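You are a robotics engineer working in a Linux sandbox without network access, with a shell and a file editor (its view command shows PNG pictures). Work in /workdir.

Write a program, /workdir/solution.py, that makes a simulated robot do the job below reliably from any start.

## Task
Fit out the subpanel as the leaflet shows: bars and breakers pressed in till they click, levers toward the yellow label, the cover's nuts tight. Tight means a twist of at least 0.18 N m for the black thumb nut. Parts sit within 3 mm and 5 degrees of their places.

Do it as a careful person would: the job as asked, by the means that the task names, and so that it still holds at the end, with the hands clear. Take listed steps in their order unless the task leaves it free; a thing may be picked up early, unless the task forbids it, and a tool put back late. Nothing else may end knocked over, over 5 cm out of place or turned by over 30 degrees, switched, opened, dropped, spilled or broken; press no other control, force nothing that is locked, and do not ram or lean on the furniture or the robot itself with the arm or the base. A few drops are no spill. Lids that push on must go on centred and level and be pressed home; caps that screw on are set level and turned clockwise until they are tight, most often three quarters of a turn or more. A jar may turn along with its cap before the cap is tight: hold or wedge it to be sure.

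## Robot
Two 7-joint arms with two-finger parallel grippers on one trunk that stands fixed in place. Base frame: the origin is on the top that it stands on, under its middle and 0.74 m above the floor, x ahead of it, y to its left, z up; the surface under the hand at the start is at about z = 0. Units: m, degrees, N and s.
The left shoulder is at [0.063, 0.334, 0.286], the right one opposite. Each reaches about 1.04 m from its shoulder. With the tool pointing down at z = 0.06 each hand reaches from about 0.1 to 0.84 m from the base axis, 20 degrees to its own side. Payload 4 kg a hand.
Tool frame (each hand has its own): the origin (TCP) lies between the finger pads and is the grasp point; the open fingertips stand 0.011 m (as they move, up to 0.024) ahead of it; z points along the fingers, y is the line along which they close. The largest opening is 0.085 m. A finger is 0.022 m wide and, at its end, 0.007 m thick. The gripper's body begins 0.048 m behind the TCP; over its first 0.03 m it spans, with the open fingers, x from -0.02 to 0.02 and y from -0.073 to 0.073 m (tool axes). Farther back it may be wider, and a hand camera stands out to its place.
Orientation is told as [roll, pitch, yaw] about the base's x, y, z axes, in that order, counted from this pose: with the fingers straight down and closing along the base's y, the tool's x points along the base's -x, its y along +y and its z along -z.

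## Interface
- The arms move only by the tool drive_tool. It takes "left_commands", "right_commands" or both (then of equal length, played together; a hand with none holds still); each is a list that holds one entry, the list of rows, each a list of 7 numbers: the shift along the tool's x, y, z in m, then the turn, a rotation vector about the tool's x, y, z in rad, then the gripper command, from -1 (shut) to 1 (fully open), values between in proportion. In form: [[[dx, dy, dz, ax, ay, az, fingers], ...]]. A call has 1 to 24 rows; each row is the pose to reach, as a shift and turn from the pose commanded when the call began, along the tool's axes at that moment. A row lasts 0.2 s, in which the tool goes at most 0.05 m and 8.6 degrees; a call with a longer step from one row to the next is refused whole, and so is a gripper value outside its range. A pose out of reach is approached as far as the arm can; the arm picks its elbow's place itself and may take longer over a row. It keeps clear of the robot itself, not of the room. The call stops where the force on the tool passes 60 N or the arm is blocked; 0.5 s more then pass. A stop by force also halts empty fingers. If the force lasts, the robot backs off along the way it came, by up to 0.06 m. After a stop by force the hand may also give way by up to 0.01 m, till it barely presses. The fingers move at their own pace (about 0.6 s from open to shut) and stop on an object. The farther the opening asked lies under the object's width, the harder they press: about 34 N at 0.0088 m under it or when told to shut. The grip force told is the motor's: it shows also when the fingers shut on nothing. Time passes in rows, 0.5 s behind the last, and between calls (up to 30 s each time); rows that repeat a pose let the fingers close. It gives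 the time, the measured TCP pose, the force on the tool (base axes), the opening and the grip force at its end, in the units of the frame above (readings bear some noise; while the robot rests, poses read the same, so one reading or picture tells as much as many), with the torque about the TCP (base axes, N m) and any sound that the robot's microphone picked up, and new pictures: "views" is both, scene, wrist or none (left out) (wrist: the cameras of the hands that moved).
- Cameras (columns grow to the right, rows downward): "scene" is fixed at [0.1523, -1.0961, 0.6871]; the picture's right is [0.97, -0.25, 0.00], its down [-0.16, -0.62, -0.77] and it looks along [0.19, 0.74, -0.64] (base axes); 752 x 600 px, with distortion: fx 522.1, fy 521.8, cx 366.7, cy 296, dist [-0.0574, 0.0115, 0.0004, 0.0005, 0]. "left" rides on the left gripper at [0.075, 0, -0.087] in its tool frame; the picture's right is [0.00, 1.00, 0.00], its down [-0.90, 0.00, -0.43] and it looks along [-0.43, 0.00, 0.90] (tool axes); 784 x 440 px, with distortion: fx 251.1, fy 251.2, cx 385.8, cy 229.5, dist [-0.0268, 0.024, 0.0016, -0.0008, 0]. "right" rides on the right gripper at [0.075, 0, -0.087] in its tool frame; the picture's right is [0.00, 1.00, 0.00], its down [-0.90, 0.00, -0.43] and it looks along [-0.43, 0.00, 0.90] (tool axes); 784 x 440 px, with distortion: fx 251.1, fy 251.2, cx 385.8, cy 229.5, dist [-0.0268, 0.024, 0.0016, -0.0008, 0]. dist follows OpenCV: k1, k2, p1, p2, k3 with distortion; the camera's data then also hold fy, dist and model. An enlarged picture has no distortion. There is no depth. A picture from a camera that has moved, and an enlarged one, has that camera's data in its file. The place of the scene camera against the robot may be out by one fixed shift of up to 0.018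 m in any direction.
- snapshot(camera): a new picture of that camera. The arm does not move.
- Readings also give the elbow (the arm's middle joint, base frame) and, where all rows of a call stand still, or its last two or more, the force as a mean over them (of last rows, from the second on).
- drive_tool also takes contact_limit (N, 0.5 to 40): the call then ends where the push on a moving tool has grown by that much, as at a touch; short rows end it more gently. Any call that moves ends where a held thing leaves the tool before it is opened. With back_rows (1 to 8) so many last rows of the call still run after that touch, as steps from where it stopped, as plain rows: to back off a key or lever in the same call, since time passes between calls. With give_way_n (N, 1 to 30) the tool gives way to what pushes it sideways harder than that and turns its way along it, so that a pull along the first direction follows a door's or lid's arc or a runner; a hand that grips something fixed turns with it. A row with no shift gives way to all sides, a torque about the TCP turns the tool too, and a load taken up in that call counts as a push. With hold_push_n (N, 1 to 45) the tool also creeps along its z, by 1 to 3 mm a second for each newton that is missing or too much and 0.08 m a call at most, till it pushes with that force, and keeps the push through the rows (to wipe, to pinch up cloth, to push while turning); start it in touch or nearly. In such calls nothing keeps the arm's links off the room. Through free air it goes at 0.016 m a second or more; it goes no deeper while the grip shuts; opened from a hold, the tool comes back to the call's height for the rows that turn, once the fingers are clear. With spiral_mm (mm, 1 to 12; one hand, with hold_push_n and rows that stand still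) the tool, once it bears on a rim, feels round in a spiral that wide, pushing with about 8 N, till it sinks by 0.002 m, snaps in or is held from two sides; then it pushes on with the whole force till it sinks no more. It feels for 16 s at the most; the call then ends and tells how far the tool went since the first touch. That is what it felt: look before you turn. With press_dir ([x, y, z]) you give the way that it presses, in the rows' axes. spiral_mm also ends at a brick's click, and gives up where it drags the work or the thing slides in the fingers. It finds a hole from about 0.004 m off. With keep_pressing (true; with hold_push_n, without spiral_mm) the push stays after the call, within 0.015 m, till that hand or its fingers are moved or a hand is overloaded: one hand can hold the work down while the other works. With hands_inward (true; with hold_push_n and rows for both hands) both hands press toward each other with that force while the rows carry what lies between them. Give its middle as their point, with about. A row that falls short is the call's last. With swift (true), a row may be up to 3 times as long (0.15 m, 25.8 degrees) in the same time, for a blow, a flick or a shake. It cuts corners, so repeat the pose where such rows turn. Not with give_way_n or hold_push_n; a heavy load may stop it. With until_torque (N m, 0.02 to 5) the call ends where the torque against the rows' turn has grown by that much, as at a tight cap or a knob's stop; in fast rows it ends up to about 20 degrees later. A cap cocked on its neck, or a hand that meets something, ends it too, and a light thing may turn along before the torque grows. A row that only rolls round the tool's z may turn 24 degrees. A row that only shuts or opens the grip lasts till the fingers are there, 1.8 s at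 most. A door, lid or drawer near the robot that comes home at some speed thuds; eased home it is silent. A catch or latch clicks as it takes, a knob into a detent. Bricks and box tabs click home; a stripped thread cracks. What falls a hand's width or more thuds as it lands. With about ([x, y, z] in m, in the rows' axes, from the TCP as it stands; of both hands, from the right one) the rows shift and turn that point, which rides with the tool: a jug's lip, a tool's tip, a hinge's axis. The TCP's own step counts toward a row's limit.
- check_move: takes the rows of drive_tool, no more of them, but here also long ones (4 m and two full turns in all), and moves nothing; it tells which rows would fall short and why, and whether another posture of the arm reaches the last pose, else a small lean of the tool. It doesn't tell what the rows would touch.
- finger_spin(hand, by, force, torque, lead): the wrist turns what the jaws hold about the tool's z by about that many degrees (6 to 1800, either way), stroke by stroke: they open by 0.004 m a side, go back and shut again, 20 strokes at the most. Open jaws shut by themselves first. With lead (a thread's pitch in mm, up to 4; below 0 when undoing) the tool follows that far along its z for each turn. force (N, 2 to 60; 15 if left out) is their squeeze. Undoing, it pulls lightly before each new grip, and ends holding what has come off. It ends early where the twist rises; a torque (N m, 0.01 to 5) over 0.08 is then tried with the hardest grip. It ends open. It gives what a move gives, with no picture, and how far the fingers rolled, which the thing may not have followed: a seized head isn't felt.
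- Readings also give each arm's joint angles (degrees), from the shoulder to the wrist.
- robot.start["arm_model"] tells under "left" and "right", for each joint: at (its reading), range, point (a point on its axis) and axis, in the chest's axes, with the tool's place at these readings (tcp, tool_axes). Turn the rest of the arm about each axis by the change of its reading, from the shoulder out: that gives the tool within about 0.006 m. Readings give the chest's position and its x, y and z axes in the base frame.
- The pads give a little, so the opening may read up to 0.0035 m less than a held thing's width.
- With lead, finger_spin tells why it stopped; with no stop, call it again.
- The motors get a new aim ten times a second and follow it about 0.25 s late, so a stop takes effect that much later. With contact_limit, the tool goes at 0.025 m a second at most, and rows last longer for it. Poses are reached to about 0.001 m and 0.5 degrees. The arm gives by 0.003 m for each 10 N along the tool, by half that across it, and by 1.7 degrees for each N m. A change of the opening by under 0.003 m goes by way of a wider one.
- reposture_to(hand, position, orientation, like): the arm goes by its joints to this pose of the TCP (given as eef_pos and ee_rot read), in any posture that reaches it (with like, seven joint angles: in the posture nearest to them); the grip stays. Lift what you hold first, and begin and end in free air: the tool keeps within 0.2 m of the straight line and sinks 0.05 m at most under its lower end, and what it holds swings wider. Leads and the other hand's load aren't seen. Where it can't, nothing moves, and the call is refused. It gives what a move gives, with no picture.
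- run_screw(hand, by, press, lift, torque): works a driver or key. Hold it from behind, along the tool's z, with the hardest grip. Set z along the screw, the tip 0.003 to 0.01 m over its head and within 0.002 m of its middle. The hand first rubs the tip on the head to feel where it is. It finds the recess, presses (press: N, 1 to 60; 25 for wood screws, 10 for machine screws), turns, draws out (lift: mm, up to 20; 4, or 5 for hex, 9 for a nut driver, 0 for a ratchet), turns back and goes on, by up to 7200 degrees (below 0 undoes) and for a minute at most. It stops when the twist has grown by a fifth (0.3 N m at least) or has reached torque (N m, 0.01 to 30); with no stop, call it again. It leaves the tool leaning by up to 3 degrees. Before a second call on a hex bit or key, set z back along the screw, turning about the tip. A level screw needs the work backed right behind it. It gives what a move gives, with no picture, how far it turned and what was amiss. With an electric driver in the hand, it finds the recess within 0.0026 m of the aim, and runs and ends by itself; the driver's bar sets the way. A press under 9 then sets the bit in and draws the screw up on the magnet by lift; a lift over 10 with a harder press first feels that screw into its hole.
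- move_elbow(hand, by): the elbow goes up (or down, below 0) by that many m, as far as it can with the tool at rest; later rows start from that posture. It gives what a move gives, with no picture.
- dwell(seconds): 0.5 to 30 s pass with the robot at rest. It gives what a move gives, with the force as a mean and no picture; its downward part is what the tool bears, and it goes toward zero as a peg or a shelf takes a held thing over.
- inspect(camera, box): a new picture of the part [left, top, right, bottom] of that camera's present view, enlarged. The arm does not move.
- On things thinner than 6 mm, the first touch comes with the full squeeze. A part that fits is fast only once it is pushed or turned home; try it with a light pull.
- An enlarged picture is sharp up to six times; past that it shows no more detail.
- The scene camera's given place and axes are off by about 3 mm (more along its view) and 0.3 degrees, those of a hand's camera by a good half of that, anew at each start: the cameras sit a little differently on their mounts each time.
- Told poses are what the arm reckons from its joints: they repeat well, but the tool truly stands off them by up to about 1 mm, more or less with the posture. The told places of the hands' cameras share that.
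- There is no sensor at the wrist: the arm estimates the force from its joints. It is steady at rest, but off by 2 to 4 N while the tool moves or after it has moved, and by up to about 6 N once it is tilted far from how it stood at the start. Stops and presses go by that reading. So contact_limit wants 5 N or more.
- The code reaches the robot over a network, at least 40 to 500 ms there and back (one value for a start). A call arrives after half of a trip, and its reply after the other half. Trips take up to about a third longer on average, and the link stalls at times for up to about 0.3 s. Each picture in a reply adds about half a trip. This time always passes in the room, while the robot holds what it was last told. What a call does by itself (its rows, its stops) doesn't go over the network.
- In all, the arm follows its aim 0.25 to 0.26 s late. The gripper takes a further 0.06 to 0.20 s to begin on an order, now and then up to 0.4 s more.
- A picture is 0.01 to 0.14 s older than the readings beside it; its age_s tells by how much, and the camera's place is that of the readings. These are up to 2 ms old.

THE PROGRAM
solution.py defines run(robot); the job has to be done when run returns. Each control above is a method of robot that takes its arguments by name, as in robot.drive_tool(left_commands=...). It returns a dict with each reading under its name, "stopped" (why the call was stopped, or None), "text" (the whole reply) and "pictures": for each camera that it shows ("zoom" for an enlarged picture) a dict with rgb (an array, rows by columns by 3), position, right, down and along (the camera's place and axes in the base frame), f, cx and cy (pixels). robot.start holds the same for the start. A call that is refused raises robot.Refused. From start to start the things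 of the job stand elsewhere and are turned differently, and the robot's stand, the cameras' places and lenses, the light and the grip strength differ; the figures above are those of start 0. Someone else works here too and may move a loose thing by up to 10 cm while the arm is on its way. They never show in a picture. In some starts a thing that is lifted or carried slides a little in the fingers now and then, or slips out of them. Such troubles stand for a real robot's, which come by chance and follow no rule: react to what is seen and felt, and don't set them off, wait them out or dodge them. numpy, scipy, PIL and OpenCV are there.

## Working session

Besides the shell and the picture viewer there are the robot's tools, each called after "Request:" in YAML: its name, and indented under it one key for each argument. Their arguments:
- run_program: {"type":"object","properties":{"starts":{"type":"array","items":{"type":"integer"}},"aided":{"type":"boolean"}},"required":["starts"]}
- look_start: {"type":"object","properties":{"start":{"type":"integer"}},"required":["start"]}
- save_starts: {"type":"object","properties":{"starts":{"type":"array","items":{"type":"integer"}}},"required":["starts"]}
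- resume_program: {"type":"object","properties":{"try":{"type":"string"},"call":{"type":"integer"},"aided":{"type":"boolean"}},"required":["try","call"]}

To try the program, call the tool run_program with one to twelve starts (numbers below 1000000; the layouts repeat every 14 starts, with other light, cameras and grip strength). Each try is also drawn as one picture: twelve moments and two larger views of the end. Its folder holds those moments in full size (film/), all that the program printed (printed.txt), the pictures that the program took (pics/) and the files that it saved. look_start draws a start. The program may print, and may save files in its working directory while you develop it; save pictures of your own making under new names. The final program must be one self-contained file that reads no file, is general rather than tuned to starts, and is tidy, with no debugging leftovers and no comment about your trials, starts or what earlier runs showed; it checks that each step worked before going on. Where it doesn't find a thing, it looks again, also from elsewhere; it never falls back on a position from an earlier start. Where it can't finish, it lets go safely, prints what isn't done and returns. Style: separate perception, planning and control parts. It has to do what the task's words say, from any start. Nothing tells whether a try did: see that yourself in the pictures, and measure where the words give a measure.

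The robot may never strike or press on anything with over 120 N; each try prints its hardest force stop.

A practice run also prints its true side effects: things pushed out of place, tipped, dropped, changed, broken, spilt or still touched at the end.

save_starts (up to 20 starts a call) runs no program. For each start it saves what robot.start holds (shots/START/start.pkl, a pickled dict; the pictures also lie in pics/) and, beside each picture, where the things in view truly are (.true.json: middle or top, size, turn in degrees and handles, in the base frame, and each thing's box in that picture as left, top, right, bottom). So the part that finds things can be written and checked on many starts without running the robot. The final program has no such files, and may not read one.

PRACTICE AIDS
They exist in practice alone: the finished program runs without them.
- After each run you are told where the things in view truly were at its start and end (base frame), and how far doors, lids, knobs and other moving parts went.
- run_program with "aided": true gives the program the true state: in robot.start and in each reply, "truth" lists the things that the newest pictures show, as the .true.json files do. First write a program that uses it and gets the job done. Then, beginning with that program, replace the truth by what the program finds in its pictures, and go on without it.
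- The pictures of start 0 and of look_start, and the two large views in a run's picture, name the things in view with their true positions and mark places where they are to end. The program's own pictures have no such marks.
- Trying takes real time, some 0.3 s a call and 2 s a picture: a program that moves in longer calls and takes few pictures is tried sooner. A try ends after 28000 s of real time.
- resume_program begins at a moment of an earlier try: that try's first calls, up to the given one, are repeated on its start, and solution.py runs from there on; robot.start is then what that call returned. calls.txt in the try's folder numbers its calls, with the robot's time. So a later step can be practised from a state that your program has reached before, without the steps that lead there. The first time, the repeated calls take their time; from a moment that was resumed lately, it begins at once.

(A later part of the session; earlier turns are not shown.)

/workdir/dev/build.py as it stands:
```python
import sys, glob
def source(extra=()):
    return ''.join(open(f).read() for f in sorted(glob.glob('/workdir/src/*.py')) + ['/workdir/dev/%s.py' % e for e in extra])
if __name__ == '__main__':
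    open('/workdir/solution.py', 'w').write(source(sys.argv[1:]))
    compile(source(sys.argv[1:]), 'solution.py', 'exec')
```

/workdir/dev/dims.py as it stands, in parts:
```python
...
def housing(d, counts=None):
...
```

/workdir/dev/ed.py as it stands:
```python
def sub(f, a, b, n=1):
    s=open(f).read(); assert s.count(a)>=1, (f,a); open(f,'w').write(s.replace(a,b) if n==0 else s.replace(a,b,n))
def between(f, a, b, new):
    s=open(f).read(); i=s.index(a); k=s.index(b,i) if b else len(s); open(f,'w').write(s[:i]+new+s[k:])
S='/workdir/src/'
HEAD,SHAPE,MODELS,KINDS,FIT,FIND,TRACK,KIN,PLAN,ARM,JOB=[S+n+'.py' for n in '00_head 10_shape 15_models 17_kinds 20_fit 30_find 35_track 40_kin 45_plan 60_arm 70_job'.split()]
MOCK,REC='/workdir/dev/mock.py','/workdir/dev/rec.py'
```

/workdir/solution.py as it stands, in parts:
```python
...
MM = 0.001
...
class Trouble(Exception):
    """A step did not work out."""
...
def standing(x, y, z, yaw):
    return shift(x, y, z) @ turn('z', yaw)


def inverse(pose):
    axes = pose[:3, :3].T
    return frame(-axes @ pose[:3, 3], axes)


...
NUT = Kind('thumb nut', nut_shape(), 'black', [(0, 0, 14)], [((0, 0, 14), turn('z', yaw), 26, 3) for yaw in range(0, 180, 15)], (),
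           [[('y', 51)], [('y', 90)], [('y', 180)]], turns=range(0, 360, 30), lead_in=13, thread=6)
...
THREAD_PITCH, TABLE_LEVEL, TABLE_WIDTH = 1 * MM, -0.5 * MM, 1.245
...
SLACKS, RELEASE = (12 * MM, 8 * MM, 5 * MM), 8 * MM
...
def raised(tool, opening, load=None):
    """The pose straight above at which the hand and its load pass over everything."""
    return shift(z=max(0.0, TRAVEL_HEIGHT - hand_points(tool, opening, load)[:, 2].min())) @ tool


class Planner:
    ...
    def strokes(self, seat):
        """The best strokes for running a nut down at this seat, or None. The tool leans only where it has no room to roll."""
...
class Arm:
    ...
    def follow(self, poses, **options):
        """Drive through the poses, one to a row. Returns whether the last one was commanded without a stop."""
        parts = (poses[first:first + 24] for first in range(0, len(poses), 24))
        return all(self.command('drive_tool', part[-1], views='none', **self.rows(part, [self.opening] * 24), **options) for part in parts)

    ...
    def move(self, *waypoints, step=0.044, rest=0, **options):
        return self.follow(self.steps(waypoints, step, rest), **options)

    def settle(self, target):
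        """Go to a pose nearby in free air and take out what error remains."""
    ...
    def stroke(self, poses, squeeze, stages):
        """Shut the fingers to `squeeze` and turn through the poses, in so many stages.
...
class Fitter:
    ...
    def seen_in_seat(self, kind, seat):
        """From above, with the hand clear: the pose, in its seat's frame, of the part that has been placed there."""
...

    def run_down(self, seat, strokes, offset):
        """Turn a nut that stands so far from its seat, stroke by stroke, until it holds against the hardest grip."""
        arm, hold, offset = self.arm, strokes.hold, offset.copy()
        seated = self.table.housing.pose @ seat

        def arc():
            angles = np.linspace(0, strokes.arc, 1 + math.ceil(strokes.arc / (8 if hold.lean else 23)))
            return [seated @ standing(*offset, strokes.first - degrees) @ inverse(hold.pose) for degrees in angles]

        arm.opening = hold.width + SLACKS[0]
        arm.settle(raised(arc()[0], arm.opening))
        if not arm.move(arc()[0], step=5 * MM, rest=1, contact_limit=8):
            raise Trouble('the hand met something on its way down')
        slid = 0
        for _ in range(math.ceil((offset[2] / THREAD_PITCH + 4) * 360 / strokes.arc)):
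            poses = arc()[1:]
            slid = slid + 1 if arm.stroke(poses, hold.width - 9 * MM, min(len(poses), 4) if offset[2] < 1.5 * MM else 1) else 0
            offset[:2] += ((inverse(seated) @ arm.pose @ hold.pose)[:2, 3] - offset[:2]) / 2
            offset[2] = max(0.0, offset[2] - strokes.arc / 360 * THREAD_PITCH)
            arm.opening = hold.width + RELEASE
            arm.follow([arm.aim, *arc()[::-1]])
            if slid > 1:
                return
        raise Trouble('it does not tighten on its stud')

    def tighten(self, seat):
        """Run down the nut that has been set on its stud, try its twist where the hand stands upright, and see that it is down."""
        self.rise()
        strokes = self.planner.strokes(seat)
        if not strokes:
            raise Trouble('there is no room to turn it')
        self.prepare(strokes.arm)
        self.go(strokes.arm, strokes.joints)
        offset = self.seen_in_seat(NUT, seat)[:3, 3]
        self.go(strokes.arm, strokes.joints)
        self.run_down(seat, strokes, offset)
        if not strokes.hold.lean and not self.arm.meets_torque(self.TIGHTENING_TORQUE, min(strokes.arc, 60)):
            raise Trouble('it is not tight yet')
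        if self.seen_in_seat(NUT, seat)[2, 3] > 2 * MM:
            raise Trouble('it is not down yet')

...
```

```bash
cd /workdir; grep -v "^        " runs/028_start60/printed.txt | cut -c1-170 | sed -n 1,100p
```

```text
  42 c23 housing [299.3 -241.4 -4.0 | -0.1 -0.2 -1.7] 0.95 (4.6s)
  42 c23 leaflet [547.2 -195.2 0.0 | 54.0 0.0 -92.0] 0.68 
  42 c23 find p6 
  42 c23 == cover ('right', '[296.5 -592.6 0.2 | -0.1 -0.0 9.0]', 'seat', 'hold 0 cost 52') 
  78 c34 calib p9 [297.8 -242.5 -0.5 | 0.0 -0.0 -1.7] 0.95 fix [-0.1 -0.5 -3.5] [-0.05  0.21  0.  ] (1.1s)
  78 c34 label -1.00 
  78 c34 == cover ('right', '[296.5 -592.6 0.2 | -0.1 -0.0 9.0]', 'seat', 'hold 0 cost 26') 
  86 c38    resting p10 [295.0 -593.9 3.3 | -0.1 -0.0 9.1] d [-1.7 -1.0 3.0 | 0.0 0.0 0.1] 0.91 
  94 c41    resting p11 [294.9 -593.8 3.1 | -0.0 0.0 9.1] d [-0.1 0.1 -0.1 | 0.0 0.0 0.0] 0.90 
 104 c47    picked w 12.0 (11.0) off [0.5 0.0 0.3 | 0.0 0.0 0.0] (1.1s)
 111 c51    held p12 [-2.4 0.0 0.2 | -0.1 0.2 0.1] 0.89 
 111 c51    housing p12 [0.6 -0.1 0.1 | -0.0 0.0 -0.0] 0.70 
 117 c56    held p13 [-2.8 -0.2 0.3 | -0.1 0.3 0.0] 0.88 
 117 c56    housing p13 [0.1 0.3 -0.0 | -0.0 -0.0 -0.1] 0.77 
 125 c60      drive_tool 8 stopped: stopped in row 19 (right hand): the force on the tool changed by as mu | heard: None | F [1.3, 0.3, -1.7] z 102.3 w 12.0 
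 127 c61      drive_tool 16 stopped: stopped in row 5 (right hand): the force on the tool changed by as muc | heard: None | F [1.1, -0.5, -1.5] z 102.1 w 12.0 
 127 c61    press True at [0.0 0.4 -0.1 | 0.2 0.2 0.1] 
 130 c64    housing p14 [-0.1 0.1 -0.1 | 0.0 0.0 -0.0] 0.93 
 130 c64    seat look p14 0.91 
 130 c64    in seat p14 [0.1 0.3 -0.6 | -0.2 0.2 0.1] 
 130 c64 == thumb nut ('right', '[487.1 -21.4 1.6 | 0.0 -0.0 14.6]', 'seat', 'hold 0 cost 5') (1.4s)
 136 c67    resting p15 [486.9 -20.3 0.8 | -0.0 -0.0 9.2] d [0.0 1.1 -0.8 | -0.0 -0.0 -5.4] 0.87 
 142 c70    resting p16 [487.4 -20.6 -0.8 | -0.0 0.0 8.8] d [0.5 -0.4 -1.6 | -0.0 0.0 -5.4] 0.92 
 153 c76    picked w 26.9 (26.0) off [0.2 0.0 -0.8 | 0.0 0.0 0.0] 
 156 c79    held p17 [0.6 0.3 0.1 | -0.1 0.3 0.0] 0.86 
 156 c79    housing p17 [-0.2 -0.4 -0.3 | -0.0 0.0 0.1] 0.66 
 162 c84    held p18 [0.3 0.3 0.1 | -0.1 0.1 0.0] 0.85 
 162 c84    housing p18 [2.0 0.2 -0.3 | -0.0 0.0 -0.1] 0.69 
 168 c88      drive_tool 8 stopped: stopped in row 11 (right hand): the force on the tool changed by as mu | heard: None | F [1.9, -0.9, 3.5] z 114.3 w 26.9 
 170 c89      drive_tool 16 stopped: stopped in row 7 (right hand): the force on the tool changed by as muc | heard: None | F [1.6, -0.8, 3.5] z 114.3 w 26.9 
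 170 c89    press True at [1.5 0.5 5.9 | 0.0 -0.2 0.2] 
 172 c91 strokes ('right', 0, -210, 180, 51) 
 174 c93    housing p19 [-0.1 -0.1 -0.3 | -0.0 0.0 0.1] 0.64 
 174 c93    seat look p19 0.93 
 174 c93    in seat p19 [-1.3 -0.5 6.4 | 0.0 0.0 -0.0] 
 185 c100    stroke False 1 [432.2 -172.0 114.5 | -179.6 0.0 -31.4] F[ 2.1 -1.5  0.2] T[0.   0.24 0.03] w26.9 g32 
 192 c103    stroke False 1 [431.9 -171.0 114.0 | -179.5 -0.1 -31.6] F[-2.   0.   0.3] T[-0.01  0.08  0.02] w26.9 g32 
 200 c106    stroke False 1 [431.2 -170.4 113.8 | -179.4 -0.1 -31.9] F[-3.3 -2.1  0.8] T[ 0.09 -0.12  0.04] w26.9 g32 
 207 c109    stroke False 1 [430.8 -169.5 113.2 | -179.5 0.1 -31.6] F[-1.1 -2.5  0.9] T[0.46 0.22 0.05] w26.9 g32 
 214 c112    stroke False 1 [430.5 -169.1 112.7 | -179.5 -0.1 -31.8] F[-2.2 -2.3 -0.8] T[ 0.45  0.11 -0.03] w26.9 g32 
 222 c115    stroke False 1 [430.3 -168.4 112.0 | -179.6 0.1 -31.8] F[-1.3 -0.3 -0.9] T[0.3  0.02 0.  ] w26.9 g33 
 229 c118    stroke False 1 [429.6 -167.9 111.5 | -179.5 0.0 -31.6] F[-1.6  0.1  0.1] T[ 0.18  0.06 -0.04] w26.9 g32 
 236 c121    stroke False 1 [429.2 -166.9 111.3 | -179.6 -0.1 -31.6] F[-2.5  0.   0.1] T[ 0.01  0.1  -0.01] w26.9 g32 
 244 c124    stroke False 1 [428.9 -166.5 111.0 | -179.3 0.1 -31.8] F[-1.  -2.   0.8] T[0.31 0.11 0.09] w26.5 g32 
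 251 c127    stroke False 1 [429.0 -166.6 110.7 | -179.5 -0.1 -31.6] F[-0.3 -1.4  0.5] T[ 0.2   0.07 -0.11] w26.5 g32 
 261 c133    stroke False 4 [428.6 -166.2 110.3 | -179.6 -0.2 -31.4] F[-1.1  0.   1. ] T[0.06 0.06 0.15] w26.5 g36 
 270 c139    stroke True 4 [428.7 -166.0 109.6 | -179.5 0.0 -31.2] F[-0.5 -0.2  0.1] T[ 0.17 -0.08  0.15] w26.0 g35 
 280 c145    stroke True 4 [428.5 -165.9 110.1 | -179.6 0.0 -30.8] F[-0.5 -1.3  2.4] T[0.23 0.33 0.41] w26.0 g29 
 296 c147      finger_spin  stopped: the twist at the wrist rose to the torque asked for | heard: None | F [-0.2, 0.5, 2.4] z 108.6 w 38.9 0.0
 298 c149    housing p20 [1.8 -2.9 -0.0 | -0.0 0.0 1.5] 0.61 
 298 c149    seat look p20 0.81 
 298 c149    in seat p20 [-1.1 -0.7 1.4 | 0.0 -0.0 0.0] 
 298 c149 == thumb nut ('left', '[178.1 125.0 1.6 | 0.0 0.0 14.6]', 'seat', 'hold 3 cost 46') (1.1s)
 328 c161 calib p23 [295.2 -239.6 -0.5 | -0.0 0.0 179.8] 0.88 fix [-0.3 -1.2  1.6] [-0.27  0.1  -0.21] (1.2s)
 328 c161 == thumb nut ('left', '[178.1 125.0 1.6 | 0.0 0.0 14.6]', 'seat', 'hold 3 cost 17') (1.3s)
 336 c164    resting p24 [178.4 124.2 1.8 | -0.0 0.0 9.2] d [0.1 -0.9 0.2 | -0.0 0.0 -5.4] 0.78 
 343 c167    resting p25 [178.6 123.3 3.6 | 0.0 0.0 8.8] d [-0.0 -0.9 1.8 | 0.0 0.0 -5.4] 0.77 
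 353 c173    picked w 26.5 (26.0) off [0.7 0.0 0.3 | 0.0 0.0 0.0] 
 358 c176    held p26 [0.7 0.7 -0.1 | -0.2 -5.4 0.0] 0.86 
 358 c176    housing p26 [0.2 0.2 0.2 | -0.0 -0.0 -0.1] 0.90 
 365 c181    held p27 [1.1 0.9 -0.1 | -0.2 -5.3 0.0] 0.86 
 365 c181    housing p27 [-0.2 -0.1 -0.0 | -0.0 -0.0 0.1] 0.87 
 371 c185      drive_tool 8 stopped: stopped in row 13 (left hand): the force on the tool changed by as muc | heard: None | F [-2.5, 0.0, -0.9] z 115.3 w 26.0 
 374 c186      drive_tool 16 stopped: stopped in row 8 (left hand): the force on the tool changed by as much | heard: None | F [-3.1, 0.6, -0.4] z 115.3 w 26.0 
 374 c186    press True at [-0.3 -0.3 5.7 | -0.2 0.4 -0.3] 
 376 c188 strokes ('left', 15, -300, 90, 192) (1.3s)
 381 c190    housing p28 [0.3 -0.3 -0.0 | -0.0 0.0 -0.1] 0.54 
 381 c190    seat look p28 0.89 
 381 c190    in seat p28 [-1.0 -0.2 5.7 | 0.0 0.0 -0.0] 
 391 c196    stroke False 1 [165.2 -315.4 114.3 | -179.6 15.2 -30.3] F[-5.1  0.7  0.4] T[-0.06 -0.09  0.1 ] w26.9 g31 
 400 c199    stroke False 1 [165.4 -315.6 114.0 | -179.7 15.4 -29.9] F[-4.9  1.  -0.2] T[-0.15 -0.34  0.02] w26.5 g32 
 409 c202    stroke False 1 [165.4 -315.2 112.8 | -179.6 15.3 -30.4] F[-6.3  1.7 -5.4] T[-0.03 -0.18 -0.14] w26.9 g33 
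 417 c205    stroke False 1 [165.4 -315.3 114.0 | -179.7 15.2 -30.3] F[-4.6  1.  -0.8] T[-0.19 -0.32 -0.05] w26.5 g32 
 426 c208    stroke False 1 [165.4 -315.4 113.6 | -179.8 15.1 -30.3] F[-4.9  1.6 -0.9] T[-0.16 -0.28 -0.02] w26.5 g32 
 434 c211    stroke False 1 [164.3 -314.9 114.2 | -179.7 15.5 -30.1] F[-5.5  3.9  1.4] T[-0.21 -0.35 -0.01] w26.5 g32 
 441 c214    stroke False 1 [164.9 -315.1 113.1 | -179.8 15.1 -30.0] F[-2.8  0.5  0.1] T[-0.05 -0.15 -0.03] w26.9 g33 
 450 c217    stroke False 1 [164.8 -314.8 112.0 | -179.7 14.9 -30.0] F[-2.1  2.1 -0.6] T[-0.4  -0.39 -0.04] w26.5 g31 
 458 c220    stroke False 1 [165.0 -315.2 111.7 | -179.6 15.0 -30.3] F[-2.   0.7 -0.3] T[-0.07 -0.44 -0.11] w26.9 g29 
 466 c223    stroke False 1 [164.2 -314.7 111.7 | -179.7 15.2 -30.3] F[-5.7  3.9 -1. ] T[-0.18 -0.3  -0.06] w26.5 g32 
 474 c226    stroke False 1 [164.4 -314.6 111.4 | -179.8 15.0 -30.0] F[-0.8  0.1 -0.2] T[-0.16 -0.31 -0.03] w26.9 g29 
 481 c229    stroke False 1 [164.1 -314.4 111.2 | -179.8 15.0 -30.1] F[-1.6  2.4 -0.6] T[-0.25 -0.23  0.02] w26.5 g32 
 489 c232    stroke False 1 [164.3 -314.4 111.0 | -179.8 14.9 -30.3] F[ 1.1  2.2 -0.5] T[-0.25 -0.11 -0.02] w26.9 g33 
 497 c235    stroke False 1 [164.2 -314.5 110.6 | -179.7 15.2 -30.4] F[-0.8  1.9 -1.5] T[-0.02 -0.02 -0.03] w26.5 g32 
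 505 c238    stroke False 1 [164.1 -314.1 110.5 | -179.6 15.2 -30.2] F[-0.8  3.3  0.1] T[-0.08 -0.38  0.05] w26.9 g29 
 513 c241    stroke False 1 [164.1 -314.4 110.1 | -179.7 15.0 -30.2] F[ 0.   1.5 -0.7] T[-0.25 -0.35  0.02] w26.5 g31 
 521 c244    stroke False 1 [163.6 -314.0 109.9 | -179.6 15.1 -30.0] F[-1.3  5.4  0.1] T[-0.37 -0.36 -0.17] w26.9 g30 
 531 c250    stroke False 4 [163.4 -313.9 109.9 | -179.6 15.0 -30.0] F[-0.7  4.7  0.5] T[-0.31 -0.18 -0.05] w26.5 g31 
 540 c256    stroke False 4 [163.5 -313.8 109.5 | -179.7 15.3 -30.0] F[-1.9  5.7 -0.9] T[-0.3  -0.29  0.18] w26.9 g29 
 550 c262    stroke False 4 [163.6 -313.7 109.6 | -179.6 15.3 -30.0] F[-2.   6.1 -0.5] T[-0.4  -0.49 -0.05] w26.5 g32 
 560 c268    stroke False 4 [163.5 -313.5 109.8 | -179.7 15.2 -30.1] F[-1.1  3.5 -0.2] T[ 0.01 -0.27 -0.12] w26.9 g32 
 570 c274    stroke False 4 [162.9 -313.2 109.1 | -179.6 15.3 -29.9] F[-0.9  2.8 -0.3] T[-0.12 -0.14 -0.14] w26.5 g31 
 579 c280    stroke False 4 [163.1 -312.8 108.7 | -179.9 15.1 -30.0] F[0.1 5.4 0.4] T[-0.19 -0.25  0.05] w26.9 g32 
 589 c286    stroke False 4 [163.3 -313.2 108.5 | -179.7 15.1 -30.1] F[ 1.3  4.  -0.7] T[-0.35 -0.02  0.09] w26.5 g32 
 599 c292    stroke True 4 [162.4 -312.7 108.9 | -179.6 15.4 -29.3] F[-2.1  4.9 -0.8] T[-0.06 -0.33  0.38] w26.9 g36 
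 609 c298    stroke True 4 [162.0 -312.5 108.9 | -179.5 15.2 -29.4] F[-1.3  6.4  3.2] T[-0.2  -0.28  0.26] w26.9 g32 
 615 c301    housing p29 [1.3 -1.5 -0.1 | -0.0 -0.0 -0.0] 0.52 
 615 c301    seat look p29 0.80 
 615 c301    in seat p29 [-1.0 -1.2 0.2 | 0.0 -0.0 -0.0] 
```

```bash
cd /workdir/dev; python3 - <<'E'
from ed import *
between(JOB, "    def run_down(self, seat, strokes, offset):", "    def tighten(self, seat):", '''    def run_down(self, seat, strokes, offset):
        """Turn a nut that stands so far from its seat, stroke by stroke, until it holds against the hardest grip."""
        arm, hold, height = self.arm, strokes.hold, offset[2]
        angles = strokes.first - np.linspace(0, strokes.arc, 1 + math.ceil(strokes.arc / (8 if hold.lean else 23)))

        def arc():
            return [self.table.housing.pose @ seat @ standing(*offset[:2], height, yaw) @ inverse(hold.pose) for yaw in angles]

        arm.opening = hold.width + SLACKS[0]
        arm.settle(raised(arc()[0], arm.opening))
        if not arm.move(arc()[0], step=5 * MM, rest=1, contact_limit=8):
            raise Trouble('the hand met something on its way down')
        sliding = 0
        for _ in range(math.ceil((height / THREAD_PITCH + 4) * 360 / strokes.arc)):
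            stages = min(len(angles) - 1, 4) if height < 1.5 * MM else 1
            sliding = sliding + 1 if arm.stroke(arc()[1:], hold.width - 9 * MM, stages) else 0
            height = max(0.0, height - strokes.arc / 360 * THREAD_PITCH)
            arm.opening = hold.width + RELEASE
            arm.follow([arm.aim, *arc()[::-1]])
            if sliding > 1:
                return
        raise Trouble('it does not tighten on its stud')

''')
sub(JOB, "if self.seen_in_seat(NUT, seat)[2, 3] > 2 * MM:", "if self.seen_in_seat(NUT, seat)[2, 3] > NUT.thread / 2:")
E
OMP_NUM_THREADS=1 python3 -W ignore mock.py 0 4 2>&1 | grep -v "'seat'" | tail -3; cd ..; python3 dev/build.py rec; grep -c "def run" solution.py
```

```text
   636 grommet ('right', 'relay [122.0 -67.5 0.0 | 0.00 0.00 120.00]', 'hold 2 cost 59') 2.3s
The subpanel is fitted out.
== layout 4 done 14 sim 1226 calls 610 pics 96 real 107 []
2
```

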